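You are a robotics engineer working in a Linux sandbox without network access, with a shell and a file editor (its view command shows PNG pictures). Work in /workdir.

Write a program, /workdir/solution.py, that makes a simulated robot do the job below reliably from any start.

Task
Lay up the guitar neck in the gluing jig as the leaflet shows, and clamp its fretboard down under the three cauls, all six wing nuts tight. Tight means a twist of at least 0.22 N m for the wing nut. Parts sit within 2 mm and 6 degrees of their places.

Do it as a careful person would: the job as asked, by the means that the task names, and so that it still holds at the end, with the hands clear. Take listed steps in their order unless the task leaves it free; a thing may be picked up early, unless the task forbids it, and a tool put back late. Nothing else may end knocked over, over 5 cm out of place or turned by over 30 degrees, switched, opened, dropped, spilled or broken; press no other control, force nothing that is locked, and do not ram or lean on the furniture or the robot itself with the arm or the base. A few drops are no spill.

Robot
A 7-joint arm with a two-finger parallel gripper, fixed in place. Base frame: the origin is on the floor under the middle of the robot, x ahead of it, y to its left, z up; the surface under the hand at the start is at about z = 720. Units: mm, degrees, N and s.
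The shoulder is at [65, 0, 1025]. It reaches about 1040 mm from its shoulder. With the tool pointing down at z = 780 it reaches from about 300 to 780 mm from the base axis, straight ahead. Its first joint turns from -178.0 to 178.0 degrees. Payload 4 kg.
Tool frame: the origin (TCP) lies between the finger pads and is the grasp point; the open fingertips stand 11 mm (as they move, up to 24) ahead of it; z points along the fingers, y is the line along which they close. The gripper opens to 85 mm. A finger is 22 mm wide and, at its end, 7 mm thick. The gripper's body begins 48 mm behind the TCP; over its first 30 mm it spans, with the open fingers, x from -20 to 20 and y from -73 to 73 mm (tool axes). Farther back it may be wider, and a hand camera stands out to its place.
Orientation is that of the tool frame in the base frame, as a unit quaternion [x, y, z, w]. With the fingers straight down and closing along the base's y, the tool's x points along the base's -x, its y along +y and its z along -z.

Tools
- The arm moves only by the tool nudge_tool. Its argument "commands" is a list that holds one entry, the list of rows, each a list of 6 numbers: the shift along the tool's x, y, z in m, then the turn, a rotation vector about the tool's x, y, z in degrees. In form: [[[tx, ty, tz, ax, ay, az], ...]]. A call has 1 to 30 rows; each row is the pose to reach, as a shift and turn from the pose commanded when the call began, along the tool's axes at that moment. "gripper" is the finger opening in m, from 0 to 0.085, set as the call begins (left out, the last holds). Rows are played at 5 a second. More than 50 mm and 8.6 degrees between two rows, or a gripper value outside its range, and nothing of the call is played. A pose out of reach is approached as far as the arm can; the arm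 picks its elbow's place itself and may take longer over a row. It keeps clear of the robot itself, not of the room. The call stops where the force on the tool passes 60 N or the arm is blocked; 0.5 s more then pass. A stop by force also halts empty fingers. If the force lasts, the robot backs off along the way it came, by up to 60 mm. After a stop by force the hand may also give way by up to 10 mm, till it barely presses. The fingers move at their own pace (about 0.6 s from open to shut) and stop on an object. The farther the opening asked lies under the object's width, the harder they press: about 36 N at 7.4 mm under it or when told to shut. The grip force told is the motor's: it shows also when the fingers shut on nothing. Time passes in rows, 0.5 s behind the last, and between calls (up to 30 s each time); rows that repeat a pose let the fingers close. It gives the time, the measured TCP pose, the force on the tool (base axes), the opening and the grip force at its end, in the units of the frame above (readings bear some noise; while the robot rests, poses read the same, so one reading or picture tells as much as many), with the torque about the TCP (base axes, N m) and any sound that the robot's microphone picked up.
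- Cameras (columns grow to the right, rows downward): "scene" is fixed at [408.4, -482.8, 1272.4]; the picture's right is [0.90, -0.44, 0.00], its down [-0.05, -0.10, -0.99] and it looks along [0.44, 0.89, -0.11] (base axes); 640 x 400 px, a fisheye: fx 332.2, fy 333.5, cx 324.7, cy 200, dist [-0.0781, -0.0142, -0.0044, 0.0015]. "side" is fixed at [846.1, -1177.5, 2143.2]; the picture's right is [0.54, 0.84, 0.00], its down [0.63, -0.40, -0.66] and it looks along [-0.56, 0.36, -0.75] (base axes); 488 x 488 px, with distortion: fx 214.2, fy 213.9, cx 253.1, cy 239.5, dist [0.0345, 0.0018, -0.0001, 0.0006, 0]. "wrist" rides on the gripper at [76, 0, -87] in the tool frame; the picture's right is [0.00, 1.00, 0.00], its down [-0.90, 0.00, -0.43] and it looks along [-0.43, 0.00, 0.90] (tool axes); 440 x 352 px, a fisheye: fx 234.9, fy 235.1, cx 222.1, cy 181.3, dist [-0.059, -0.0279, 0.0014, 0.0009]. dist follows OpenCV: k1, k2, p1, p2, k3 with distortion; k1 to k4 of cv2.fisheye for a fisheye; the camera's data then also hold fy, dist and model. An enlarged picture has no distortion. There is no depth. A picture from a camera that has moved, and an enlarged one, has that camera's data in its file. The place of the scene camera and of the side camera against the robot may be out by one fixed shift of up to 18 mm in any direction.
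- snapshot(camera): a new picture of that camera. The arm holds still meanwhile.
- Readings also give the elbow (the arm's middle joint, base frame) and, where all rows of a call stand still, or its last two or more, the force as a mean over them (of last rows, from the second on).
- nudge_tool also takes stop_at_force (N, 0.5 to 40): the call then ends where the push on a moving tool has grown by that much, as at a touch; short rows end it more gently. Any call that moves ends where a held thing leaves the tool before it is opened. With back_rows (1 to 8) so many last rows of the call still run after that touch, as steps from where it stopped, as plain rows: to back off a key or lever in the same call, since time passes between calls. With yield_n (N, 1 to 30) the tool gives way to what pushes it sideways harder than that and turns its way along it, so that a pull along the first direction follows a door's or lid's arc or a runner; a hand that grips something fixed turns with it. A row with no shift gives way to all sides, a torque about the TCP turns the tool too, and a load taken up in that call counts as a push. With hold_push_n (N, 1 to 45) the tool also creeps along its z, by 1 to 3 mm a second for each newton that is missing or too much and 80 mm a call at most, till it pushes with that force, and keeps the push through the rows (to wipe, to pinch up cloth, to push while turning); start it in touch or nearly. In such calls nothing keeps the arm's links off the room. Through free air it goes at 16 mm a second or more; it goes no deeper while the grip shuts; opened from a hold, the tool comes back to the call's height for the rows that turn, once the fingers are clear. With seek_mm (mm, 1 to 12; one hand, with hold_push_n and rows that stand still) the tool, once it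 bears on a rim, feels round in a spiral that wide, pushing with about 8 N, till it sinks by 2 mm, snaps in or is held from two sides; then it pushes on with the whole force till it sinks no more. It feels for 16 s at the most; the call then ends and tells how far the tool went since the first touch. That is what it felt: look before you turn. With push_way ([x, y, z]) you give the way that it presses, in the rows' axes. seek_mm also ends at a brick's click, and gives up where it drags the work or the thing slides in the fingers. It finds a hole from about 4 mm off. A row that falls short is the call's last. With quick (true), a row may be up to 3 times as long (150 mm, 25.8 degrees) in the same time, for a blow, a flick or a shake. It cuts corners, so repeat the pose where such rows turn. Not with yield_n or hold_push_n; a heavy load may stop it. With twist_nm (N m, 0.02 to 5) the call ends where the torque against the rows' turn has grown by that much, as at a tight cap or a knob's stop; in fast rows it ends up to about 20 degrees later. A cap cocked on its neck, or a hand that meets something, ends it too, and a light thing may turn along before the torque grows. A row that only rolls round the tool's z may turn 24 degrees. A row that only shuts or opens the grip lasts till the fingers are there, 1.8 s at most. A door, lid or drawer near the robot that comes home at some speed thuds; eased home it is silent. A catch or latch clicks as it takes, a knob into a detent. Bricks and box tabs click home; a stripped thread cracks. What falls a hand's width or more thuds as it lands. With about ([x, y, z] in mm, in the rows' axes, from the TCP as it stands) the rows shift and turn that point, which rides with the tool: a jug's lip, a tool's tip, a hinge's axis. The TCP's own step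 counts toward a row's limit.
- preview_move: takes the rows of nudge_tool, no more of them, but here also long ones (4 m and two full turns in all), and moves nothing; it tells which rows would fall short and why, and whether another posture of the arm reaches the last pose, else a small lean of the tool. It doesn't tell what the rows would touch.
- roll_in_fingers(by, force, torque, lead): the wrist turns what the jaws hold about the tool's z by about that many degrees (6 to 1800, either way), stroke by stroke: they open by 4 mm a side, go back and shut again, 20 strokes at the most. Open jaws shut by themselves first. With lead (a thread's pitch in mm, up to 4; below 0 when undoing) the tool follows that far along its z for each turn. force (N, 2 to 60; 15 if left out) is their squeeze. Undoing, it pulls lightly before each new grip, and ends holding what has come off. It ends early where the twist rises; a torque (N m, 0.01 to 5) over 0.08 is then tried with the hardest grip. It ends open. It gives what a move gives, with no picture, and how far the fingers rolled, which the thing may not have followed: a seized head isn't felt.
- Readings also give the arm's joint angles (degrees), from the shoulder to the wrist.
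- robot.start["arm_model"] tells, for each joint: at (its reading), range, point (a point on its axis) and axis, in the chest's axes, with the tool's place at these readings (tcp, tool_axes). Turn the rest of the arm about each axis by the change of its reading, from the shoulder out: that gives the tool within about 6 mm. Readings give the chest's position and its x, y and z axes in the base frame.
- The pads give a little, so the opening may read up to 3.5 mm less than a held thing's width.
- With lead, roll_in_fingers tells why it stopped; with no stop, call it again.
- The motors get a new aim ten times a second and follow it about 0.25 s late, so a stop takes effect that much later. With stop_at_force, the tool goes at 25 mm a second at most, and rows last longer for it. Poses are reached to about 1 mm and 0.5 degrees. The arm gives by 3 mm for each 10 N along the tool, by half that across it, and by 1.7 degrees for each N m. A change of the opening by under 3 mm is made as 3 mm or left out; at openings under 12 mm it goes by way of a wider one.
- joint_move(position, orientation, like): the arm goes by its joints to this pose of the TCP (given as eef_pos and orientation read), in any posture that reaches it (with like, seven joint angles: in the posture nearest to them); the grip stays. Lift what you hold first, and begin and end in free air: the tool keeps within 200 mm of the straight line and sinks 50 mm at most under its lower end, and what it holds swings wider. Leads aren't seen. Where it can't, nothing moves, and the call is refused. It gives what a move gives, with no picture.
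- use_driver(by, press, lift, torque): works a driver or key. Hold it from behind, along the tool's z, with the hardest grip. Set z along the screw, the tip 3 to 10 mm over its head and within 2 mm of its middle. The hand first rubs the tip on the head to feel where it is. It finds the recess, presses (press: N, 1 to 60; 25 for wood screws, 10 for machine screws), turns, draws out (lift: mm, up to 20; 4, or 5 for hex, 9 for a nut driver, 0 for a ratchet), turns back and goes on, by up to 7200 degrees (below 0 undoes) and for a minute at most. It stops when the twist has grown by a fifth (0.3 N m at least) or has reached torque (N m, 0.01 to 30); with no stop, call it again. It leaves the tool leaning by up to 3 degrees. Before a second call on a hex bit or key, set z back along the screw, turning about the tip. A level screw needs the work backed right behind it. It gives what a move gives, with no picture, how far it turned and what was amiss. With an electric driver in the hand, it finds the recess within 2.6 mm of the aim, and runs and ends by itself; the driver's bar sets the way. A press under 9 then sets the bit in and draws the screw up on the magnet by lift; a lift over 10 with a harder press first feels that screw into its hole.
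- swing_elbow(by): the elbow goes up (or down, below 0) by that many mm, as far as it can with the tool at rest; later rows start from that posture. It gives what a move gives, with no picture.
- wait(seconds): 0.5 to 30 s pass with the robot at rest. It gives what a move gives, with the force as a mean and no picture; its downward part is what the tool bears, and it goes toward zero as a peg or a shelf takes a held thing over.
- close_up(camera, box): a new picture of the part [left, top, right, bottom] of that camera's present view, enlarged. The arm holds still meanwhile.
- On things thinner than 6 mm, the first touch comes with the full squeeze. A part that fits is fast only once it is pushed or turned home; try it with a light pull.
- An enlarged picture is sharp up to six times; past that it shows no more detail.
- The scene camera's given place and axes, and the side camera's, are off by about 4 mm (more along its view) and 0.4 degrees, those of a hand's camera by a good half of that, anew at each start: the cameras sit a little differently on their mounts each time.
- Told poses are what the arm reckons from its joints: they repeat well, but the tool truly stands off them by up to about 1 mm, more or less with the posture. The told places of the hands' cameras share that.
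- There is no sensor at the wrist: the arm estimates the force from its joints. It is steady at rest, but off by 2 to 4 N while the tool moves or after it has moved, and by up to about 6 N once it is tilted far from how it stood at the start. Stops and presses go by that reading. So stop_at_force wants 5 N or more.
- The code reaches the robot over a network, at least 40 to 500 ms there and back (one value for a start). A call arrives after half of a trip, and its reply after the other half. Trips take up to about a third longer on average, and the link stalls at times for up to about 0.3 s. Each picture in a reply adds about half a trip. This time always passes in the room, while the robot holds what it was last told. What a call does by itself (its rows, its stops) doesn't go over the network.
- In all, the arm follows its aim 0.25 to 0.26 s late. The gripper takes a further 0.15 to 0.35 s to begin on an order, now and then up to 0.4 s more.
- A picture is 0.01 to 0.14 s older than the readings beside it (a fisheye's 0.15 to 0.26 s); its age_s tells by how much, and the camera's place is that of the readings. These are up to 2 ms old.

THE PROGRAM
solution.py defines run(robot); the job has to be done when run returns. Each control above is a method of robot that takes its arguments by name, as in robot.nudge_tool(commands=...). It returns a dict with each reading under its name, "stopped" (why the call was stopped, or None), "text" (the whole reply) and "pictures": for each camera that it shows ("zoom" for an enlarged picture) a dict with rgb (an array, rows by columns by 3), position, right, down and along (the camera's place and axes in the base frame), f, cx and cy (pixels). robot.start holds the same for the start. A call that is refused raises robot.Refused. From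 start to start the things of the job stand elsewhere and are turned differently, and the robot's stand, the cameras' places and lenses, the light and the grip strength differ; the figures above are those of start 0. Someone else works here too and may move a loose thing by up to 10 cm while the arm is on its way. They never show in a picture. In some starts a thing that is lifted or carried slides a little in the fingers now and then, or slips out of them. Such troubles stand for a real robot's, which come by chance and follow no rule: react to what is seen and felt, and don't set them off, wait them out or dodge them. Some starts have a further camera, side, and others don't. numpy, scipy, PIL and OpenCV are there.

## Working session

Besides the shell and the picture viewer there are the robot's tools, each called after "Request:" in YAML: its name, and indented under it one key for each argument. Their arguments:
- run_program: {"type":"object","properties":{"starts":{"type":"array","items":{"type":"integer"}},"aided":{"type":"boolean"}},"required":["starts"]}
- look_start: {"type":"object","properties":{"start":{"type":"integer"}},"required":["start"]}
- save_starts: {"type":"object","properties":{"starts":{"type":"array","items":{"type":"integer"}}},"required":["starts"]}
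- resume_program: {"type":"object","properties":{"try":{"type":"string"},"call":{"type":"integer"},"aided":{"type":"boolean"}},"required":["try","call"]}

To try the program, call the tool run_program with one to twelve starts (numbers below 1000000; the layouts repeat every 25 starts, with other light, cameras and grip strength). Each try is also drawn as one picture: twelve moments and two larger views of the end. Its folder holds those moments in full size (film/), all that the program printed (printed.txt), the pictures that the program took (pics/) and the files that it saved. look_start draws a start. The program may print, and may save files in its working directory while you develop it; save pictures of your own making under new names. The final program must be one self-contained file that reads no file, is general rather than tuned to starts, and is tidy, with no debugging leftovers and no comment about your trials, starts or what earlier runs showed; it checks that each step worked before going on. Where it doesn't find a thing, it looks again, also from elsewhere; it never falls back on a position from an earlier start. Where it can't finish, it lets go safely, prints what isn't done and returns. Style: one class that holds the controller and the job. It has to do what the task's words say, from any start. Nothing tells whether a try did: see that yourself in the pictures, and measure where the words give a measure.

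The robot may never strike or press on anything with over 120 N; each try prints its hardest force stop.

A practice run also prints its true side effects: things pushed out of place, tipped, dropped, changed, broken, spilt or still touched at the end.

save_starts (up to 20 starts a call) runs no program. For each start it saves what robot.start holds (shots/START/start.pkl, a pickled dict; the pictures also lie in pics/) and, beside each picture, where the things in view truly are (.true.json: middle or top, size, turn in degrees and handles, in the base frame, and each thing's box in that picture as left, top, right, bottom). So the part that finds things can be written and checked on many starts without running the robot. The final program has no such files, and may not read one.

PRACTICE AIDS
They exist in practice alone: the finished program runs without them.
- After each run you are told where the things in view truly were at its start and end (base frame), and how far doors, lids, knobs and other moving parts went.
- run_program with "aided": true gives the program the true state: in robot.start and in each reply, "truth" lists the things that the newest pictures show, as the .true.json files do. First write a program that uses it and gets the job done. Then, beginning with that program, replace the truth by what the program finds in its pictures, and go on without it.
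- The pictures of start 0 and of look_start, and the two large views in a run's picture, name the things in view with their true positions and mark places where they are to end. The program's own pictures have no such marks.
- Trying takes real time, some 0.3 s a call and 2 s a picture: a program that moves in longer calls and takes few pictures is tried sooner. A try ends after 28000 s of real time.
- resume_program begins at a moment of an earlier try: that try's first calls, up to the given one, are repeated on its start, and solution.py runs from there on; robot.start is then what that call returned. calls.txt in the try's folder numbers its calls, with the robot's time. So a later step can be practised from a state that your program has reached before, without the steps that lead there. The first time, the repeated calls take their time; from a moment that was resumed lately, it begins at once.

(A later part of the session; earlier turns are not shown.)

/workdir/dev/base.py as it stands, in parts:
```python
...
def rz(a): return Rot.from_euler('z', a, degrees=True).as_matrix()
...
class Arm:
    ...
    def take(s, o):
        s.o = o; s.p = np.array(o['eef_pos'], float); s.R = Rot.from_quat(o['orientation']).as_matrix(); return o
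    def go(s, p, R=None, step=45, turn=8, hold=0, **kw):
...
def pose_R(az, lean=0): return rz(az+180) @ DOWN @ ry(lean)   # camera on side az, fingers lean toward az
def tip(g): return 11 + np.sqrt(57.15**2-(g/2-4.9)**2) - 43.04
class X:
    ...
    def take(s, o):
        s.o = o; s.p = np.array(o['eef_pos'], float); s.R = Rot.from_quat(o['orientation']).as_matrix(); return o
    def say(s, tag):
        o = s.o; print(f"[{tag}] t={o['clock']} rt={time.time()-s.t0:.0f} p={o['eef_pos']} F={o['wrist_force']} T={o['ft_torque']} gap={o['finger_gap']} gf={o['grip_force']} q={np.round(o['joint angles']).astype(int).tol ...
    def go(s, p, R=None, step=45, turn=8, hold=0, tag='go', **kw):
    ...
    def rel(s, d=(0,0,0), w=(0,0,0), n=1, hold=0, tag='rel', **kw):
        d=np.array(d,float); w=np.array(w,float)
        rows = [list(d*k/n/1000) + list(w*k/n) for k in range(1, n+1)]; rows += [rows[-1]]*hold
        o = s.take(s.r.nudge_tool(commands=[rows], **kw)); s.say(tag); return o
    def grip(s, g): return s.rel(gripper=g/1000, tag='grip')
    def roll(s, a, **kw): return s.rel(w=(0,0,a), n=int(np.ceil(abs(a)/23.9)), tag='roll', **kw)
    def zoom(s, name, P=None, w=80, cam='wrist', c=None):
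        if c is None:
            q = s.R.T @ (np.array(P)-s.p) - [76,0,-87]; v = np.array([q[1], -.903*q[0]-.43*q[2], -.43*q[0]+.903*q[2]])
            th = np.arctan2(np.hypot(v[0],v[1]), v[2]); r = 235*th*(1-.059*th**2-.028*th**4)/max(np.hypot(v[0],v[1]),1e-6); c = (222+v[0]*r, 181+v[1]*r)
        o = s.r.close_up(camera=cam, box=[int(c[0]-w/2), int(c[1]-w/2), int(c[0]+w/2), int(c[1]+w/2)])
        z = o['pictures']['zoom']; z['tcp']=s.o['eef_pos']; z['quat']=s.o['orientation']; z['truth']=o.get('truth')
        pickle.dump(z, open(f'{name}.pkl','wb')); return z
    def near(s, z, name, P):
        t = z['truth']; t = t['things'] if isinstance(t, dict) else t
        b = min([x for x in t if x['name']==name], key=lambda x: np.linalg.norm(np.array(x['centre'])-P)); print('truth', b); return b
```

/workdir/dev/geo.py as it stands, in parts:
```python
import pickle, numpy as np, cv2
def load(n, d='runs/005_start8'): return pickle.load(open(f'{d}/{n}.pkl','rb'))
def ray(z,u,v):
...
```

```bash
cd /workdir; cat runs/007_start8/printed.txt | cut -c1-260 | head -75
```

```text
[roll] t=2.7 rt=3 p=[441.8, 126.6, 1029.5] F=[0.2, -0.5, -0.5] T=[0.2, 0.1, -0.06] gap=85.1 gf=0.0 q=[50, 16, 42, 94, -11, 74, 34] stop=None []
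[go] t=6.0 rt=7 p=[429.9, 589.7, 799.0] F=[1.6, -0.1, -0.6] T=[0.02, 0.18, -0.1] gap=85.1 gf=0.1 q=[65, 69, 27, 36, -26, 78, 1] stop=None []
[grip] t=7.0 rt=8 p=[430.5, 589.0, 799.1] F=[0.6, -0.7, -1.2] T=[0.17, 0.11, -0.06] gap=85.1 gf=0.1 q=[65, 69, 27, 37, -26, 78, 1] stop=None ['mean force: [0.72, -0.71, -1.21]']
[go] t=8.3 rt=10 p=[430.4, 590.3, 734.6] F=[0.8, 0.1, -0.7] T=[0.03, 0.08, -0.11] gap=85.1 gf=0.0 q=[65, 73, 26, 38, -26, 72, 2] stop=None []
[touch 85] t=11.3 rt=13 p=[429.9, 590.4, 730.5] F=[-0.1, -0.5, 0.7] T=[-0.12, 0.01, -0.05] gap=85.1 gf=0.6 q=[65, 74, 26, 38, -26, 72, 2] stop=stopped in row 10: the force on the tool changed by as much as was asked; the commanded pose now lies on the row's li
[wait] t=12.7 rt=15 p=[430.0, 590.5, 730.6] F=[0.6, -0.5, 0.0] T=[-0.11, 0.05, -0.04] gap=85.1 gf=0.2 q=[65, 74, 26, 38, -26, 72, 2] stop=None ['mean force: [0.36, -0.55, 0.16]']
[rel] t=13.9 rt=17 p=[430.0, 590.5, 754.9] F=[0.0, -0.2, -0.4] T=[0.09, -0.04, -0.12] gap=85.1 gf=0.1 q=[65, 72, 26, 38, -25, 74, 2] stop=None []
[grip] t=15.4 rt=18 p=[430.0, 590.5, 755.3] F=[0.3, -0.4, -0.7] T=[0.14, -0.02, -0.18] gap=49.9 gf=0.0 q=[65, 72, 26, 38, -25, 74, 2] stop=None ['mean force: [0.31, -0.3, -0.69]']
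[go] t=16.6 rt=20 p=[429.3, 589.5, 745.1] F=[1.2, -0.3, -0.7] T=[0.18, 0.12, -0.02] gap=50.4 gf=0.1 q=[65, 72, 26, 38, -25, 73, 1] stop=None []
[touch 50] t=19.5 rt=23 p=[429.8, 589.8, 740.6] F=[0.2, -0.4, -0.2] T=[0.14, 0.17, -0.07] gap=50.4 gf=0.1 q=[65, 73, 25, 38, -25, 72, 1] stop=stopped in row 10: the force on the tool changed by as much as was asked; the commanded pose now lies on the row's lin
[wait] t=20.9 rt=24 p=[429.8, 589.9, 740.6] F=[0.3, -0.1, -0.6] T=[0.13, 0.18, -0.07] gap=50.4 gf=0.0 q=[65, 73, 25, 38, -25, 72, 1] stop=None ['mean force: [0.35, -0.13, -0.61]']
[rel] t=22.1 rt=25 p=[430.2, 589.8, 765.1] F=[0.3, -0.6, 0.2] T=[0.05, 0.17, 0.05] gap=49.9 gf=0.1 q=[65, 71, 25, 38, -25, 75, 1] stop=None []
[grip] t=23.6 rt=27 p=[430.1, 590.0, 765.2] F=[0.4, -0.8, 0.0] T=[0.07, 0.21, 0.07] gap=38.5 gf=0.1 q=[65, 71, 25, 38, -25, 75, 1] stop=None ['mean force: [0.33, -0.85, -0.06]']
[go] t=24.7 rt=28 p=[430.1, 589.9, 748.7] F=[1.3, -1.0, -0.6] T=[0.09, 0.05, -0.3] gap=38.5 gf=0.1 q=[64, 72, 25, 38, -25, 73, 2] stop=None []
[touch 38] t=27.5 rt=30 p=[429.8, 589.5, 742.3] F=[1.4, -1.2, 1.2] T=[0.09, 0.11, 0.03] gap=38.5 gf=0.3 q=[65, 72, 25, 38, -25, 72, 1] stop=stopped in row 9: the force on the tool changed by as much as was asked; the commanded pose now lies on the row's line, 
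[wait] t=28.9 rt=31 p=[430.0, 589.6, 742.4] F=[1.8, -0.8, 0.7] T=[0.08, 0.13, 0.04] gap=38.5 gf=0.1 q=[64, 72, 25, 38, -25, 72, 1] stop=None ['mean force: [1.77, -0.86, 0.72]']
[rel] t=30.1 rt=32 p=[430.1, 589.6, 767.6] F=[1.3, 0.2, -0.4] T=[0.07, 0.07, -0.07] gap=38.5 gf=0.1 q=[64, 71, 25, 38, -24, 75, 1] stop=None []
[grip] t=31.6 rt=33 p=[429.7, 589.5, 766.6] F=[1.0, -0.1, -0.3] T=[0.12, 0.06, -0.11] gap=14.3 gf=0.1 q=[64, 71, 25, 38, -24, 75, 1] stop=None ['mean force: [1.16, 0.01, -0.42]']
[go] t=32.8 rt=33 p=[429.7, 589.8, 749.4] F=[0.8, 0.1, -0.7] T=[0.07, 0.13, -0.29] gap=14.3 gf=0.2 q=[64, 72, 24, 38, -24, 73, 1] stop=None []
[touch 14] t=35.8 rt=36 p=[429.8, 590.0, 743.9] F=[0.8, 0.7, 0.9] T=[-0.15, 0.22, 0.07] gap=14.3 gf=0.0 q=[64, 72, 24, 38, -24, 73, 1] stop=stopped in row 10: the force on the tool changed by as much as was asked; the commanded pose now lies on the row's line,
[wait] t=37.2 rt=37 p=[430.0, 590.0, 743.9] F=[1.1, 0.8, 0.4] T=[-0.13, 0.23, 0.07] gap=14.3 gf=0.1 q=[64, 72, 24, 38, -24, 73, 1] stop=None ['mean force: [1.02, 0.85, 0.53]']
[rel] t=38.4 rt=38 p=[430.3, 590.3, 769.0] F=[1.1, -0.5, -0.7] T=[0.01, 0.0, -0.12] gap=14.3 gf=0.1 q=[64, 71, 24, 37, -24, 75, 0] stop=None []
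[grip] t=39.9 rt=39 p=[429.8, 590.3, 768.9] F=[1.0, -0.2, -0.8] T=[-0.03, 0.04, -0.1] gap=0.0 gf=27.5 q=[64, 71, 24, 37, -24, 75, 0] stop=None ['mean force: [1.01, -0.25, -0.92]']
[go] t=41.1 rt=41 p=[430.1, 589.7, 748.7] F=[0.8, 0.6, -1.8] T=[0.02, -0.1, -0.08] gap=0.0 gf=27.2 q=[64, 72, 24, 38, -24, 73, 1] stop=None []
[touch 0] t=44.0 rt=44 p=[430.1, 589.4, 743.6] F=[0.4, -1.7, 0.1] T=[0.18, 0.04, -0.01] gap=0.0 gf=27.5 q=[64, 72, 24, 38, -24, 72, 1] stop=stopped in row 10: the force on the tool changed by as much as was asked; the commanded pose now lies on the row's line,
[wait] t=45.4 rt=45 p=[430.3, 589.5, 743.6] F=[0.5, -1.5, -0.4] T=[0.19, 0.02, -0.02] gap=0.0 gf=27.4 q=[64, 72, 24, 38, -24, 72, 1] stop=None ['mean force: [0.56, -1.59, -0.36]']
[rel] t=46.4 rt=47 p=[430.0, 590.0, 767.8] F=[0.6, 0.7, -1.7] T=[0.02, 0.07, 0.02] gap=0.0 gf=26.8 q=[64, 71, 24, 38, -23, 75, 1] stop=None []
[rel] t=47.5 rt=48 p=[430.1, 590.1, 768.1] F=[0.0, 0.3, -0.3] T=[0.1, -0.1, -0.13] gap=0.0 gf=26.6 q=[64, 71, 24, 37, -23, 75, 1] stop=None []
[478.3 647.4 854.8] [ 0.7683 -0.64   -0.0015] [-0.276  -0.3293 -0.903 ] [0.906, 0.424, 0.0, -0.001]
[rel] t=49.2 rt=50 p=[430.1, 590.2, 768.1] F=[0.2, 0.3, -0.5] T=[0.09, -0.08, -0.12] gap=0.0 gf=27.8 q=[64, 71, 24, 37, -23, 75, 1] stop=None []
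[478.3 647.4 854.9] [ 0.7683 -0.64   -0.0015] [-0.276  -0.3292 -0.903 ] [0.906, 0.424, 0.0, -0.001]
[rel] t=50.8 rt=53 p=[430.1, 590.1, 768.1] F=[0.2, 0.3, -0.3] T=[0.09, -0.07, -0.15] gap=0.0 gf=27.6 q=[64, 71, 24, 37, -23, 75, 1] stop=None []
[478.3 647.4 854.9] [ 0.7683 -0.64   -0.0015] [-0.276  -0.3292 -0.903 ] [0.906, 0.424, 0.0, -0.001]
[rel] t=52.5 rt=55 p=[430.1, 590.1, 768.1] F=[0.3, 0.4, -0.2] T=[0.08, -0.07, -0.14] gap=0.0 gf=27.4 q=[64, 71, 24, 37, -23, 75, 1] stop=None []
[478.3 647.4 854.9] [ 0.7683 -0.64   -0.0015] [-0.276  -0.3292 -0.903 ] [0.906, 0.424, 0.0, -0.001]
[rel] t=54.1 rt=58 p=[430.1, 590.2, 768.1] F=[0.1, 0.2, -0.3] T=[0.1, -0.09, -0.14] gap=0.0 gf=27.7 q=[64, 71, 24, 37, -23, 75, 1] stop=None []
[478.3 647.4 854.9] [ 0.7683 -0.64   -0.0015] [-0.276  -0.3292 -0.903 ] [0.906, 0.424, 0.0, -0.001]
[rel] t=55.7 rt=60 p=[430.1, 590.1, 768.0] F=[0.2, 0.1, -0.4] T=[0.11, -0.07, -0.14] gap=0.0 gf=27.1 q=[64, 71, 24, 37, -23, 75, 1] stop=None []
[478.3 647.4 854.9] [ 0.7683 -0.64   -0.0015] [-0.276  -0.3292 -0.903 ] [0.906, 0.424, 0.0, -0.001]
[rel] t=57.4 rt=62 p=[430.1, 590.2, 768.1] F=[0.2, 0.4, -0.5] T=[0.07, -0.07, -0.12] gap=0.0 gf=26.9 q=[64, 71, 24, 37, -23, 75, 1] stop=None []
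[478.3 647.4 854.9] [ 0.7683 -0.64   -0.0015] [-0.276  -0.3292 -0.903 ] [0.906, 0.424, 0.0, -0.001]
[rel] t=59.1 rt=65 p=[430.1, 590.2, 768.1] F=[0.2, 0.3, -0.4] T=[0.08, -0.07, -0.13] gap=0.0 gf=27.3 q=[64, 71, 24, 37, -23, 75, 1] stop=None ['mean force: [0.16, 0.28, -0.32]']
[478.3 647.4 854.9] [ 0.7683 -0.64   -0.0015] [-0.276  -0.3292 -0.903 ] [0.906, 0.424, 0.0, -0.001]
[go] t=61.1 rt=67 p=[480.1, 570.1, 849.5] F=[1.1, 0.7, -1.6] T=[0.04, -0.02, -0.16] gap=52.4 gf=0.1 q=[57, 70, 23, 23, -22, 89, 2] stop=None []
[roll] t=64.7 rt=71 p=[480.4, 570.5, 850.2] F=[1.1, -1.0, -0.1] T=[0.19, 0.14, 0.03] gap=52.4 gf=0.0 q=[62, 73, 57, 23, -54, 94, -150] stop=None []
[512.44135053 550.36018208 746.71591099] 715.7378221735089
[go] t=67.0 rt=74 p=[503.5, 521.8, 799.5] F=[1.1, 0.1, -1.9] T=[0.16, 0.0, 0.12] gap=52.4 gf=0.2 q=[63, 55, 36, 86, -78, 42, -94] stop=None []
[go] t=70.9 rt=78 p=[513.0, 549.6, 746.3] F=[2.2, 1.8, -1.7] T=[-0.19, 0.05, 0.2] gap=52.4 gf=0.0 q=[62, 62, 34, 80, -80, 40, -95] stop=None []
[grip] t=72.9 rt=81 p=[512.9, 549.7, 746.0] F=[2.3, 1.8, -1.7] T=[-0.19, 0.08, 0.22] gap=38.1 gf=29.0 q=[62, 62, 34, 80, -80, 40, -95] stop=None ['mean force: [2.32, 1.71, -1.6]']
loc [-1.64853412  0.67422566 22.52593516] [-10.31491051   0.69276406  27.51528148]
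[go] t=75.0 rt=85 p=[511.5, 550.0, 846.0] F=[1.4, 1.0, -1.6] T=[0.14, 0.14, 0.12] gap=38.1 gf=29.2 q=[66, 54, 41, 78, -70, 48, -106] stop=None []
truth {'name': 'wing nut', 'centre': [516.0, 563.0, 828.0], 'size': [38.0, 15.0, 20.0], 'yaw': -17.0, 'tilt': 90, 'foot_top_z': [821.0, 836.0]}
[go] t=77.5 rt=90 p=[451.8, 579.8, 859.4] F=[0.9, -0.6, -1.1] T=[0.24, 0.13, -0.05] gap=38.1 gf=29.3 q=[67, 70, 56, 29, -51, 92, -150] stop=None []
[roll] t=80.9 rt=96 p=[451.4, 580.0, 859.8] F=[0.8, 0.3, -1.2] T=[0.04, -0.07, 0.0] gap=38.1 gf=29.6 q=[49, 70, -38, 27, 35, 88, -15] stop=None []
T [427.46751755 576.14211857 742.69061528]
[go] t=85.8 rt=104 p=[427.5, 576.0, 801.8] F=[3.1, -0.4, -2.4] T=[0.24, 0.12, 0.36] gap=38.1 gf=29.1 q=[100, 75, 61, 112, 18, -48, -72] stop=None []
truth {'name': 'wing nut', 'centre': [439.0, 590.0, 789.0], 'size': [38.0, 15.0, 20.0], 'yaw': 140.0, 'tilt': 1, 'foot_top_z': [779.0, 799.0]}
[go] t=88.5 rt=109 p=[427.2, 576.9, 748.3] F=[2.7, -0.7, -2.9] T=[0.41, -0.12, 0.39] gap=38.1 gf=29.0 q=[100, 83, 59, 110, 10, -50, -72] stop=None []
[go] t=91.5 rt=113 p=[427.3, 576.0, 742.5] F=[2.1, -0.9, -1.0] T=[0.12, 0.1, 0.27] gap=38.1 gf=28.6 q=[100, 83, 58, 110, 10, -50, -71] stop=stopped in row 9: the force on the tool changed by as much as was asked; the commanded pose now lies on the row's line, 
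truth {'name': 'wing nut', 'centre': [439.0, 591.0, 730.0], 'size': [38.0, 15.0, 20.0], 'yaw': 140.0, 'tilt': 0, 'foot_top_z': [720.0, 740.0]}
[grip] t=94.3 rt=119 p=[427.3, 576.0, 742.4] F=[2.2, -0.8, -2.0] T=[0.11, 0.12, 0.26] gap=54.8 gf=0.1 q=[100, 83, 58, 110, 10, -50, -71] stop=None ['mean force: [2.21, -0.78, -1.99]']
[go] t=95.6 rt=120 p=[419.2, 566.0, 810.3] F=[3.1, -1.3, -3.8] T=[0.59, -0.07, 0.32] gap=54.8 gf=0.1 q=[101, 73, 61, 115, 18, -50, -71] stop=None []
truth {'name': 'wing nut', 'centre': [439.0, 591.0, 730.0], 'size': [38.0, 15.0, 20.0], 'yaw': 140.0, 'tilt': 0, 'foot_top_z': [720.0, 740.0]}
[go] t=100.3 rt=126 p=[439.1, 590.1, 788.9] F=[0.0, 0.1, -1.2] T=[-0.06, -0.07, -0.02] gap=54.8 gf=0.1 q=[49, 74, -38, 32, 37, 80, -18] stop=None []
truth {'name': 'wing nut', 'centre': [439.0, 591.0, 730.0], 'size': [38.0, 15.0, 20.0], 'yaw': 140.0, 'tilt': 0, 'foot_top_z': [720.0, 740.0]}
```

```bash
cd /workdir; cat > dev/pk.py <<'EOF'
import sys,pickle,cv2,numpy as np,glob,os
d=sys.argv[1]; d=glob.glob(f'runs/{d}*')[0]; names=sys.argv[3:]; cols=int(sys.argv[2])
ims=[]
for n in names:
    for f in sorted(glob.glob(f'{d}/{n}.pkl')) or sorted(glob.glob(f'{d}/pics/{n}.png')) or sorted(glob.glob(f'{d}/{n}.png')) or sorted(glob.glob(f'{d}/{n}.jpg')):
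        im=pickle.load(open(f,'rb'))['rgb'][:,:,::-1].copy() if f.endswith('pkl') else cv2.imread(f)
        if im.shape[1]>440: im=cv2.resize(im,(440,int(440*im.shape[0]/im.shape[1])),interpolation=cv2.INTER_AREA)
        c=np.zeros((440,440,3),np.uint8); c[:im.shape[0],:im.shape[1]]=im[:440]
        cv2.putText(c,os.path.basename(f)[:-4],(3,12),cv2.FONT_HERSHEY_SIMPLEX,.45,(0,255,255),1); ims.append(c)
while len(ims)%cols: ims.append(np.zeros((440,440,3),np.uint8))
M=np.vstack([np.hstack(ims[i:i+cols]) for i in range(0,len(ims),cols)])
s=float(os.environ.get('S',1))
if s!=1: M=cv2.resize(M,None,fx=s,fy=s,interpolation=cv2.INTER_AREA if s<1 else cv2.INTER_CUBIC)
cv2.imwrite('pics/m.png',M)
EOF
ls runs/007_start8/pics | grep scene; S=0.75 python3 dev/pk.py 007 4 'n[0-7]' '0[3-9]*_scene' ; cat runs/007_start8/calls.txt | tail -3
```

```text
000_scene.json
000_scene.png
077_scene.json
077_scene.png
64 95.9 s close_up
65 100.3 s nudge_tool
66 100.7 s close_up
```

View /workdir/pics/m.png

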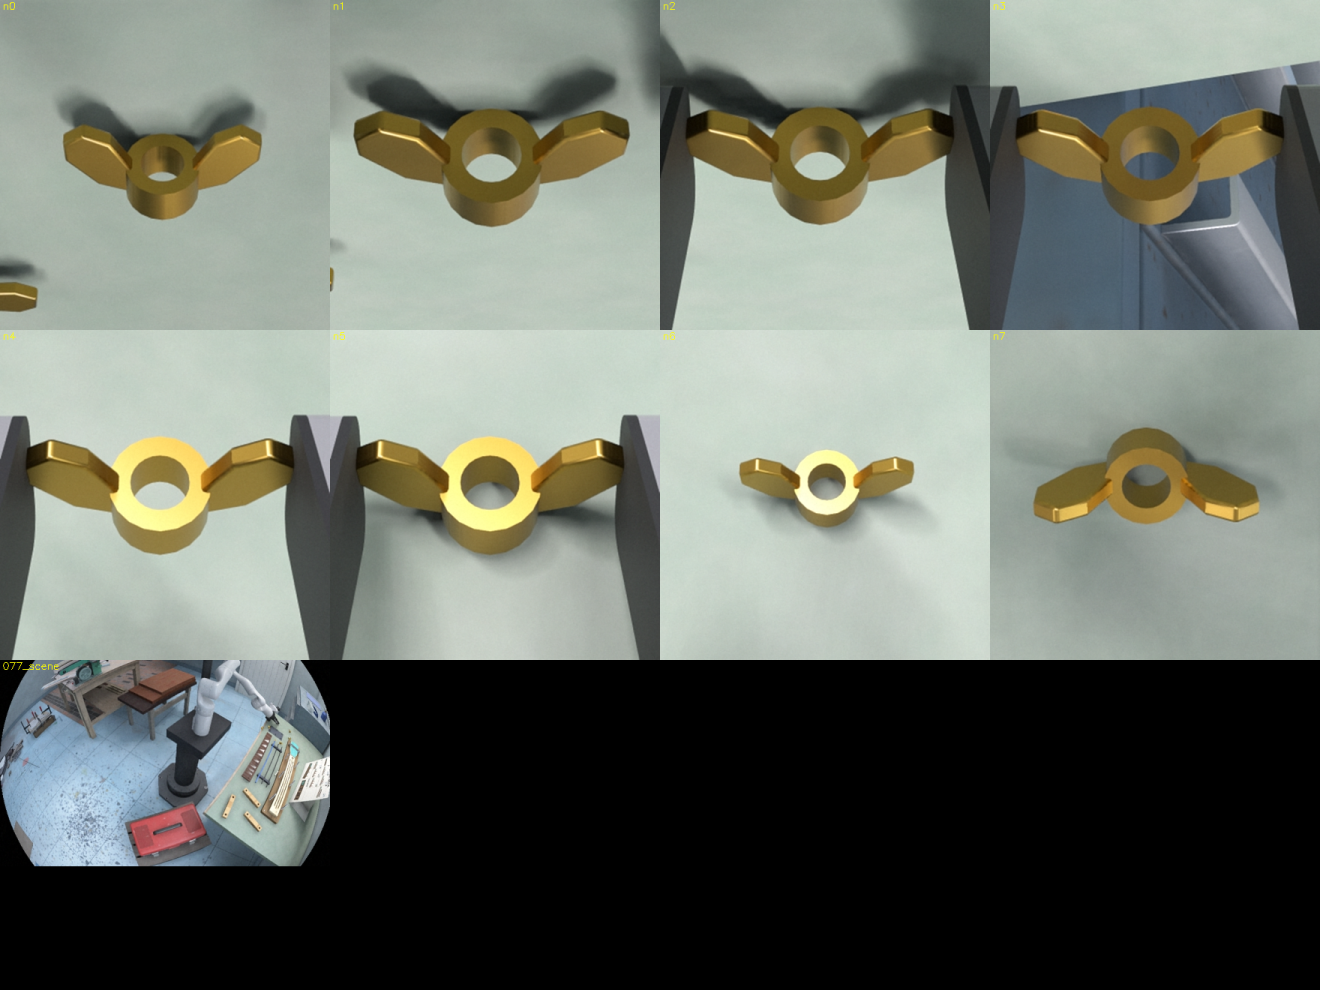

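```bash
cd /workdir; sed -i 's/def tip(g): .*/def tip(g): return 11 + .95*(np.sqrt(57.15**2-(g\/2-4.9)**2) - 43.04)/' dev/base.py
python3 - <<'EOF'
import re
s=open('/workdir/dev/base.py').read()
s=s.replace("stop={o['stopped']}\", [l for l in","\", [l[:150] for l in")
open('/workdir/dev/base.py','w').write(s)
EOF
cat dev/base.py > solution.py; cat >> solution.py <<'EOF'
def run(robot):
    if 'eef_pos' not in robot.start: robot.start.update(robot.wait(seconds=.5))
    x = X(robot)
    N = np.array([439,591,720.]); R = pose_R(50)
    x.go(N+[0,0,60], R); x.go(N+[0,0,tip(38)+7], R, step=15); x.grip(28); z=x.zoom('a0', x.p-[0,0,20]); x.near(z,'wing nut',x.p)
    x.go(x.p+[0,0,110], R); z=x.zoom('a1', x.p-[0,0,20]); x.near(z,'wing nut',x.p)
    S = np.array([594.7,224.8,799]); R = pose_R(0)
    x.go(S+[0,0,60],R); x.go(S+[0,0,tip(38)+7+6],R); z=x.zoom('a2', x.p-[0,0,30]); x.near(z,'wing nut',x.p)
    x.rel((0,0,12), n=8, stop_at_force=6); z=x.zoom('a3', x.p-[0,0,30]); x.near(z,'wing nut',x.p)
    x.rel(n=10, hold_push_n=5); z=x.zoom('a4', x.p-[0,0,30]); x.near(z,'wing nut',x.p)
    for i in range(3):
        x.rel(w=(0,0,50), n=5, hold_push_n=5, twist_nm=.3); z=x.zoom(f'a5{i}', x.p-[0,0,30]); x.near(z,'wing nut',x.p)
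    x.grip(50); z=x.zoom('a6', x.p-[0,0,30]); x.near(z,'wing nut',x.p)
    x.roll(-180); x.grip(28)
    x.take(robot.roll_in_fingers(by=720, force=20, torque=.25, lead=1.25)); x.say('roll_in'); z=x.zoom('a7', x.p-[0,0,30]); x.near(z,'wing nut',x.p)
EOF
```

```text
(no output)
```

Request:
resume_program:
  try: "007_start8"
  call: 65
  aided: true

```text
start 8: the program ran to its end; ended at 139 s after 25 calls; force stops 0; side effects: none; picture: runs/008_start8/film.png
truly, at the start (base frame, mm): truss rod middle [477.0, 130.0, 733.0], turned -90.0 degrees; carbon strip middle [511.0, 130.0, 733.0], turned -90.0 degrees; carbon strip middle [545.0, 130.0, 733.0], turned -90.0 degrees; slotted fretboard middle [421.0, 130.0, 731.0], turned -90.0 degrees; bone nut middle [572.0, 78.0, 726.0], turned 167.0 degrees; cork-faced caul middle [500.0, -170.0, 729.0], turned 77.0 degrees; cork-faced caul middle [426.0, -280.0, 729.0], turned -169.0 degrees; cork-faced caul middle [568.0, -270.0, 729.0], turned 78.0 degrees; wing nut middle [527.0, 357.0, 727.0], turned 47.0 degrees; wing nut middle [398.0, 443.0, 727.0], turned 93.0 degrees; wing nut middle [574.0, 593.0, 727.0], turned -78.0 degrees; wing nut middle [516.0, 562.0, 727.0], turned -17.0 degrees; wing nut middle [353.0, 374.0, 727.0], turned 93.0 degrees; wing nut middle [590.0, 496.0, 727.0], turned -132.0 degrees
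truly, at the end (base frame, mm): truss rod middle [477.0, 130.0, 733.0], turned -90.0 degrees; carbon strip middle [511.0, 130.0, 733.0], turned -90.0 degrees; carbon strip middle [545.0, 130.0, 733.0], turned -90.0 degrees; slotted fretboard middle [421.0, 130.0, 731.0], turned -90.0 degrees; bone nut middle [572.0, 78.0, 726.0], turned 167.0 degrees; cork-faced caul middle [500.0, -170.0, 729.0], turned 77.0 degrees; cork-faced caul middle [426.0, -280.0, 729.0], turned -169.0 degrees; cork-faced caul middle [568.0, -270.0, 729.0], turned 78.0 degrees; wing nut middle [527.0, 357.0, 727.0], turned 47.0 degrees; wing nut middle [398.0, 443.0, 727.0], turned 93.0 degrees; wing nut middle [598.0, 270.0, 744.0], turned -145.0 degrees; wing nut middle [353.0, 374.0, 727.0], turned 93.0 degrees; wing nut middle [590.0, 496.0, 727.0], turned -132.0 degrees; leaflet middle [859.0, 159.0, 853.0], turned -99.0 degrees
2, 73, 28, 62, -42]  ["stopped in row 7: the force on the tool changed by as much as was asked; the commanded pose now lies on the row's line, as far along as the tool got"]
truth {'name': 'wing nut', 'centre': [595.0, 225.0, 810.0], 'size': [38.0, 15.0, 20.0], 'yaw': 90.0, 'tilt': 0, 'foot_top_z': [800.0, 820.0]}
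[rel] t=117.4 rt=30 p=[595.7, 225.7, 830.7] F=[1.2, 1.7, 3.5] T=[-0.27, 0.05, -0.01] gap=38.1 gf=31.9 q=[7, 52, -32, 73, 28, 62, -42]  ['mean force: [-0.28, 0.73, 4.56]']
truth {'name': 'wing nut', 'centre': [596.0, 226.0, 810.0], 'size': [38.0, 15.0, 20.0], 'yaw': 90.0, 'tilt': 0, 'foot_top_z': [800.0, 820.0]}
[rel] t=120.7 rt=37 p=[597.2, 224.7, 830.7] F=[1.6, -0.8, 4.9] T=[0.08, 0.16, -0.2] gap=38.1 gf=32.2 q=[13, 50, -18, 73, 16, 59, -84]  []
truth {'name': 'wing nut', 'centre': [597.0, 225.0, 810.0], 'size': [38.0, 15.0, 20.0], 'yaw': 40.0, 'tilt': 0, 'foot_top_z': [800.0, 820.0]}
[rel] t=124.5 rt=45 p=[597.0, 224.7, 830.8] F=[2.0, -2.0, 4.3] T=[0.16, 0.22, -0.04] gap=38.1 gf=32.1 q=[20, 48, -4, 74, 4, 58, -126]  []
truth {'name': 'wing nut', 'centre': [597.0, 225.0, 810.0], 'size': [38.0, 15.0, 20.0], 'yaw': -10.0, 'tilt': 1, 'foot_top_z': [800.0, 820.0]}
[rel] t=127.3 rt=50 p=[597.1, 224.5, 830.8] F=[2.0, -1.4, 4.3] T=[-0.2, 0.21, -0.27] gap=38.1 gf=32.2 q=[28, 48, 9, 74, -8, 58, -167]  []
truth {'name': 'wing nut', 'centre': [597.0, 225.0, 810.0], 'size': [38.0, 15.0, 20.0], 'yaw': -60.0, 'tilt': 1, 'foot_top_z': [800.0, 820.0]}
[grip] t=129.5 rt=55 p=[597.1, 224.8, 830.9] F=[1.7, 0.1, -0.6] T=[-0.27, 0.18, -0.26] gap=49.5 gf=0.2 q=[28, 48, 9, 74, -8, 58, -167]  ['mean force: [1.83, 0.16, -0.7]']
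truth {'name': 'wing nut', 'centre': [598.0, 270.0, 744.0], 'size': [38.0, 15.0, 20.0], 'yaw': -145.0, 'tilt': 118, 'foot_top_z': [733.0, 755.0]}
[roll] t=133.7 rt=60 p=[595.4, 224.9, 826.4] F=[0.9, -0.7, 0.7] T=[0.0, 0.14, -0.02] gap=49.5 gf=0.1 q=[0, 59, -51, 73, 46, 68, -22]  []
[grip] t=135.2 rt=61 p=[595.2, 225.4, 826.3] F=[1.1, -1.0, 0.5] T=[0.07, 0.11, -0.06] gap=27.5 gf=0.0 q=[0, 59, -51, 73, 46, 68, -22]  ['mean force: [0.91, -0.99, 0.5]']
[roll_in] t=137.9 rt=65 p=[595.2, 225.4, 826.2] F=[1.0, -1.0, 0.5] T=[0.08, 0.11, -0.06] gap=0.0 gf=29.5 q=[0, 59, -51, 73, 46, 68, -22]  ['mean force: [0.95, -0.99, 0.54]', 'fingers rolled: 0.0', 'strokes: 0', 'stopped: the jaws are shut, and hold nothing']
truth {'name': 'wing nut', 'centre': [598.0, 270.0, 744.0], 'size': [38.0, 15.0, 20.0], 'yaw': -145.0, 'tilt': 118, 'foot_top_z': [733.0, 755.0]}
```

```bash
cd /workdir; cat runs/008*/printed.txt | cut -c1-420; S=0.75 python3 dev/pk.py 008 4 'a*'
```

```text
[go] t=101.5 rt=1 p=[440.1, 591.0, 780.8] F=[0.7, 0.3, -0.6] T=[0.01, -0.03, -0.12] gap=54.8 gf=0.1 q=[49, 74, -38, 32, 37, 80, -18]  []
[go] t=103.0 rt=3 p=[439.0, 591.1, 749.4] F=[1.7, 0.4, -1.2] T=[-0.05, 0.16, -0.09] gap=54.8 gf=0.1 q=[49, 77, -38, 33, 37, 77, -19]  []
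[grip] t=104.5 rt=5 p=[438.7, 591.2, 749.8] F=[1.2, 0.5, -0.8] T=[0.07, 0.09, -0.06] gap=38.1 gf=31.6 q=[49, 77, -38, 33, 37, 77, -19]  ['mean force: [1.25, 0.42, -0.94]']
truth {'name': 'wing nut', 'centre': [439.0, 591.0, 730.0], 'size': [38.0, 15.0, 20.0], 'yaw': 140.0, 'tilt': 0, 'foot_top_z': [720.0, 740.0]}
[go] t=106.5 rt=9 p=[439.2, 590.6, 859.8] F=[1.2, 0.1, -1.8] T=[0.13, 0.07, -0.23] gap=38.1 gf=31.7 q=[51, 71, -37, 24, 35, 90, -15]  []
truth {'name': 'wing nut', 'centre': [439.0, 591.0, 840.0], 'size': [38.0, 15.0, 20.0], 'yaw': 140.0, 'tilt': 0, 'foot_top_z': [830.0, 850.0]}
[go] t=110.1 rt=16 p=[592.4, 224.0, 857.0] F=[-0.2, 0.3, -1.1] T=[-0.01, 0.04, 0.03] gap=38.1 gf=31.8 q=[6, 51, -33, 72, 27, 65, -41]  []
[go] t=111.2 rt=18 p=[595.4, 225.4, 835.1] F=[0.8, -0.3, -0.5] T=[0.03, 0.09, -0.12] gap=38.1 gf=32.5 q=[7, 52, -32, 73, 28, 63, -42]  []
truth {'name': 'wing nut', 'centre': [595.0, 225.0, 814.0], 'size': [38.0, 15.0, 20.0], 'yaw': 90.0, 'tilt': 0, 'foot_top_z': [804.0, 824.0]}
[rel] t=114.0 rt=24 p=[594.8, 225.5, 830.4] F=[1.0, 1.5, -0.5] T=[-0.28, 0.07, -0.01] gap=38.1 gf=31.8 q=[7, 52, -32, 73, 28, 62, -42]  ["stopped in row 7: the force on the tool changed by as much as was asked; the commanded pose now lies on the row's line, as far along as the tool got"]
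truth {'name': 'wing nut', 'centre': [595.0, 225.0, 810.0], 'size': [38.0, 15.0, 20.0], 'yaw': 90.0, 'tilt': 0, 'foot_top_z': [800.0, 820.0]}
[rel] t=117.4 rt=30 p=[595.7, 225.7, 830.7] F=[1.2, 1.7, 3.5] T=[-0.27, 0.05, -0.01] gap=38.1 gf=31.9 q=[7, 52, -32, 73, 28, 62, -42]  ['mean force: [-0.28, 0.73, 4.56]']
truth {'name': 'wing nut', 'centre': [596.0, 226.0, 810.0], 'size': [38.0, 15.0, 20.0], 'yaw': 90.0, 'tilt': 0, 'foot_top_z': [800.0, 820.0]}
[rel] t=120.7 rt=37 p=[597.2, 224.7, 830.7] F=[1.6, -0.8, 4.9] T=[0.08, 0.16, -0.2] gap=38.1 gf=32.2 q=[13, 50, -18, 73, 16, 59, -84]  []
truth {'name': 'wing nut', 'centre': [597.0, 225.0, 810.0], 'size': [38.0, 15.0, 20.0], 'yaw': 40.0, 'tilt': 0, 'foot_top_z': [800.0, 820.0]}
[rel] t=124.5 rt=45 p=[597.0, 224.7, 830.8] F=[2.0, -2.0, 4.3] T=[0.16, 0.22, -0.04] gap=38.1 gf=32.1 q=[20, 48, -4, 74, 4, 58, -126]  []
truth {'name': 'wing nut', 'centre': [597.0, 225.0, 810.0], 'size': [38.0, 15.0, 20.0], 'yaw': -10.0, 'tilt': 1, 'foot_top_z': [800.0, 820.0]}
[rel] t=127.3 rt=50 p=[597.1, 224.5, 830.8] F=[2.0, -1.4, 4.3] T=[-0.2, 0.21, -0.27] gap=38.1 gf=32.2 q=[28, 48, 9, 74, -8, 58, -167]  []
truth {'name': 'wing nut', 'centre': [597.0, 225.0, 810.0], 'size': [38.0, 15.0, 20.0], 'yaw': -60.0, 'tilt': 1, 'foot_top_z': [800.0, 820.0]}
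[grip] t=129.5 rt=55 p=[597.1, 224.8, 830.9] F=[1.7, 0.1, -0.6] T=[-0.27, 0.18, -0.26] gap=49.5 gf=0.2 q=[28, 48, 9, 74, -8, 58, -167]  ['mean force: [1.83, 0.16, -0.7]']
truth {'name': 'wing nut', 'centre': [598.0, 270.0, 744.0], 'size': [38.0, 15.0, 20.0], 'yaw': -145.0, 'tilt': 118, 'foot_top_z': [733.0, 755.0]}
[roll] t=133.7 rt=60 p=[595.4, 224.9, 826.4] F=[0.9, -0.7, 0.7] T=[0.0, 0.14, -0.02] gap=49.5 gf=0.1 q=[0, 59, -51, 73, 46, 68, -22]  []
[grip] t=135.2 rt=61 p=[595.2, 225.4, 826.3] F=[1.1, -1.0, 0.5] T=[0.07, 0.11, -0.06] gap=27.5 gf=0.0 q=[0, 59, -51, 73, 46, 68, -22]  ['mean force: [0.91, -0.99, 0.5]']
[roll_in] t=137.9 rt=65 p=[595.2, 225.4, 826.2] F=[1.0, -1.0, 0.5] T=[0.08, 0.11, -0.06] gap=0.0 gf=29.5 q=[0, 59, -51, 73, 46, 68, -22]  ['mean force: [0.95, -0.99, 0.54]', 'fingers rolled: 0.0', 'strokes: 0', 'stopped: the jaws are shut, and hold nothing']
truth {'name': 'wing nut', 'centre': [598.0, 270.0, 744.0], 'size': [38.0, 15.0, 20.0], 'yaw': -145.0, 'tilt': 118, 'foot_top_z': [733.0, 755.0]}
```

View /workdir/pics/m.png

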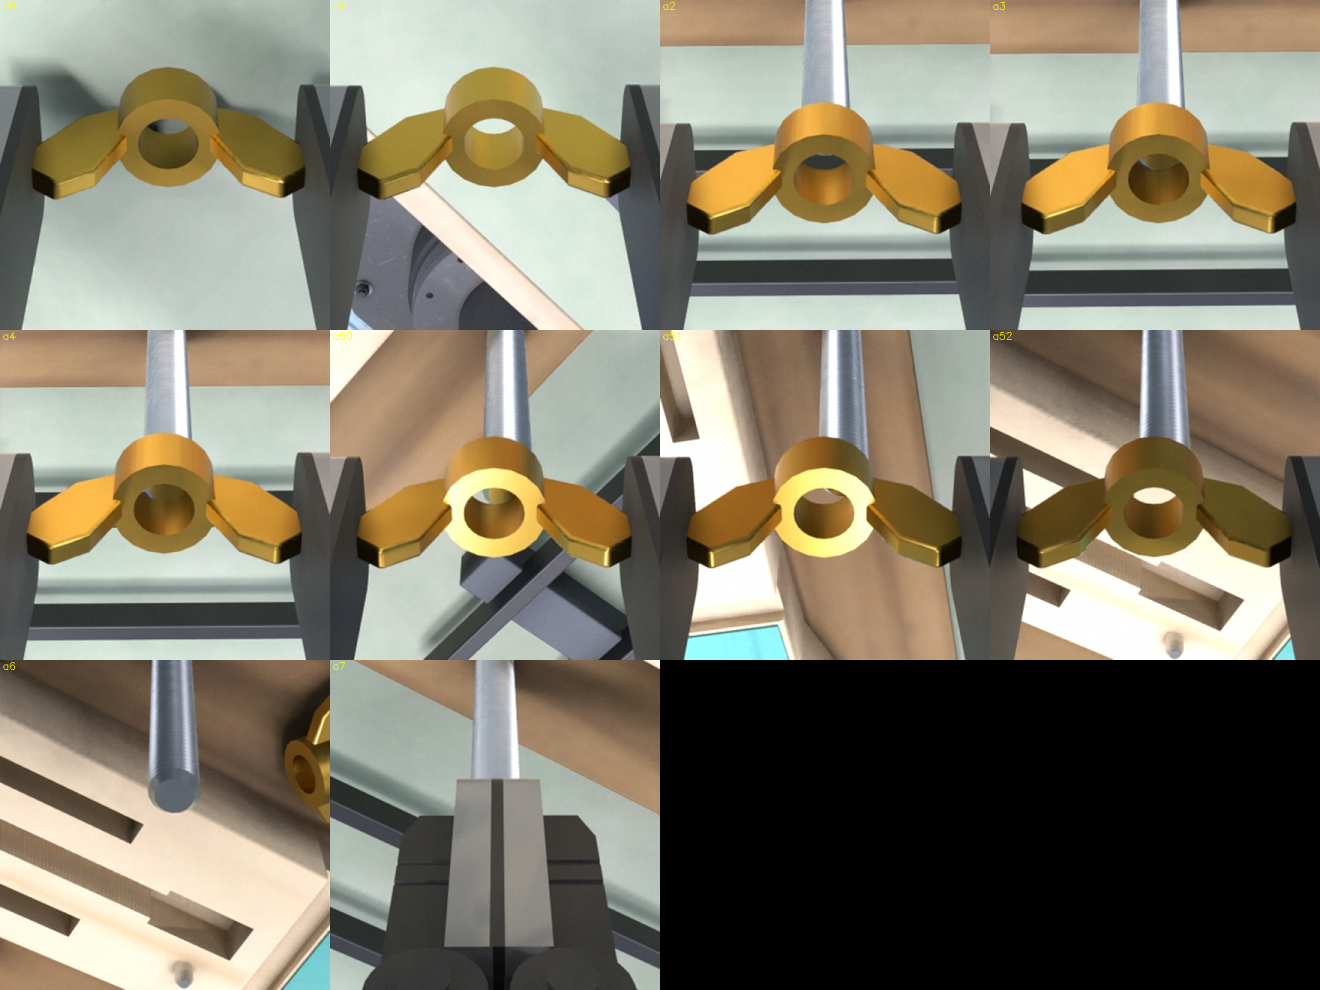

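```bash
cd /workdir; cat dev/base.py > solution.py; cat >> solution.py <<'EOF'
class Y(X):
    def cmd(s, poses, tag, quiet=False, **kw):
        rows = [list(s.cR.T@(p-s.cp)/1000)+list(Rot.from_matrix(s.cR.T@R).as_rotvec(degrees=True)) for p,R in poses]
        s.take(s.r.nudge_tool(commands=[rows], **kw)); s.cp, s.cR = poses[-1]
        s.err(tag)
    def err(s, tag):
        print(f"{tag:14s} t={s.o['clock']:.1f} e={np.round(s.p-s.cp,2)} w={np.round(Rot.from_matrix(s.R@s.cR.T).as_rotvec(degrees=True),2)} F={s.o['wrist_force']} T={s.o['ft_torque']} q={np.round(s.o['joint angles']).astype(int)}", s.o['stopped'] or '')
    def line(s, p, R, tag, step=45, turn=8, hold=0, **kw):
        p=np.array(p,float); w = Rot.from_matrix(s.cR.T @ R).as_rotvec(degrees=True)
        n = max(1, int(np.ceil(max(np.linalg.norm(p-s.cp)/step, np.linalg.norm(w)/turn))))
        ps=[(s.cp+(p-s.cp)*k/n, s.cR@Rot.from_rotvec(w*k/n,degrees=True).as_matrix()) for k in range(1,n+1)]
        s.cmd(ps+[ps[-1]]*hold, tag, **kw)
    def wait(s): s.take(s.r.wait(seconds=.5)); s.err('  wait')
def run(robot):
    x = Y(robot); x.cp, x.cR = x.p.copy(), x.R.copy()
    x.line([500,100,950], pose_R(90), 'flip'); x.wait()
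    for p,az in [([480,130,800],90),([640,40,850],90),([640,40,815],90),([440,590,860],50),([595,225,860],0),([595,225,835],0),([640,40,850],90),([640,40,815],90)]:
        x.line(p, pose_R(az), 'move'); x.wait()
    P=x.cp.copy(); R=x.cR.copy()
    for k in list(range(1,6))+list(range(4,-3,-1)): x.cmd([(P+[.3*k,0,0],R)], f'x {.3*k:.1f}')
    for k in list(range(1,5))+list(range(3,-2,-1)): x.cmd([(P,rz(.15*k)@R)], f'yaw {.15*k:.2f}')
    for rep in range(2):
        x.line(P+[0,0,20],R,'up'); x.line(P,R,'down')
    for rep in range(2):
        x.line(P+[0,0,20],R,'up'); x.line(P,R,'down slow',step=4)
    for rep in range(2):
        x.line(P+[10,-10*rep,10],rz(3)@R,'off')
        ps=[]
        for k in range(12):
            a=(1-k/11)*(-1)**k
            ps.append((P+a*np.array([2,2,2.]), Rot.from_rotvec(a*np.array([1,1,1.]),degrees=True).as_matrix()@R))
        x.cmd(ps,'dither fast')
        x.line(P+[10,-10*rep,10],rz(3)@R,'off')
        ps=[]
        for k in range(24):
            a=(1-k/23); c,s_=np.cos(k*np.pi/2),np.sin(k*np.pi/2)
            ps.append((P+a*np.array([2*c,2*s_,2*c]), Rot.from_rotvec(a*np.array([s_,c,s_]),degrees=True).as_matrix()@R))
        x.cmd(ps,'dither slow')
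EOF
```

```text
(no output)
```

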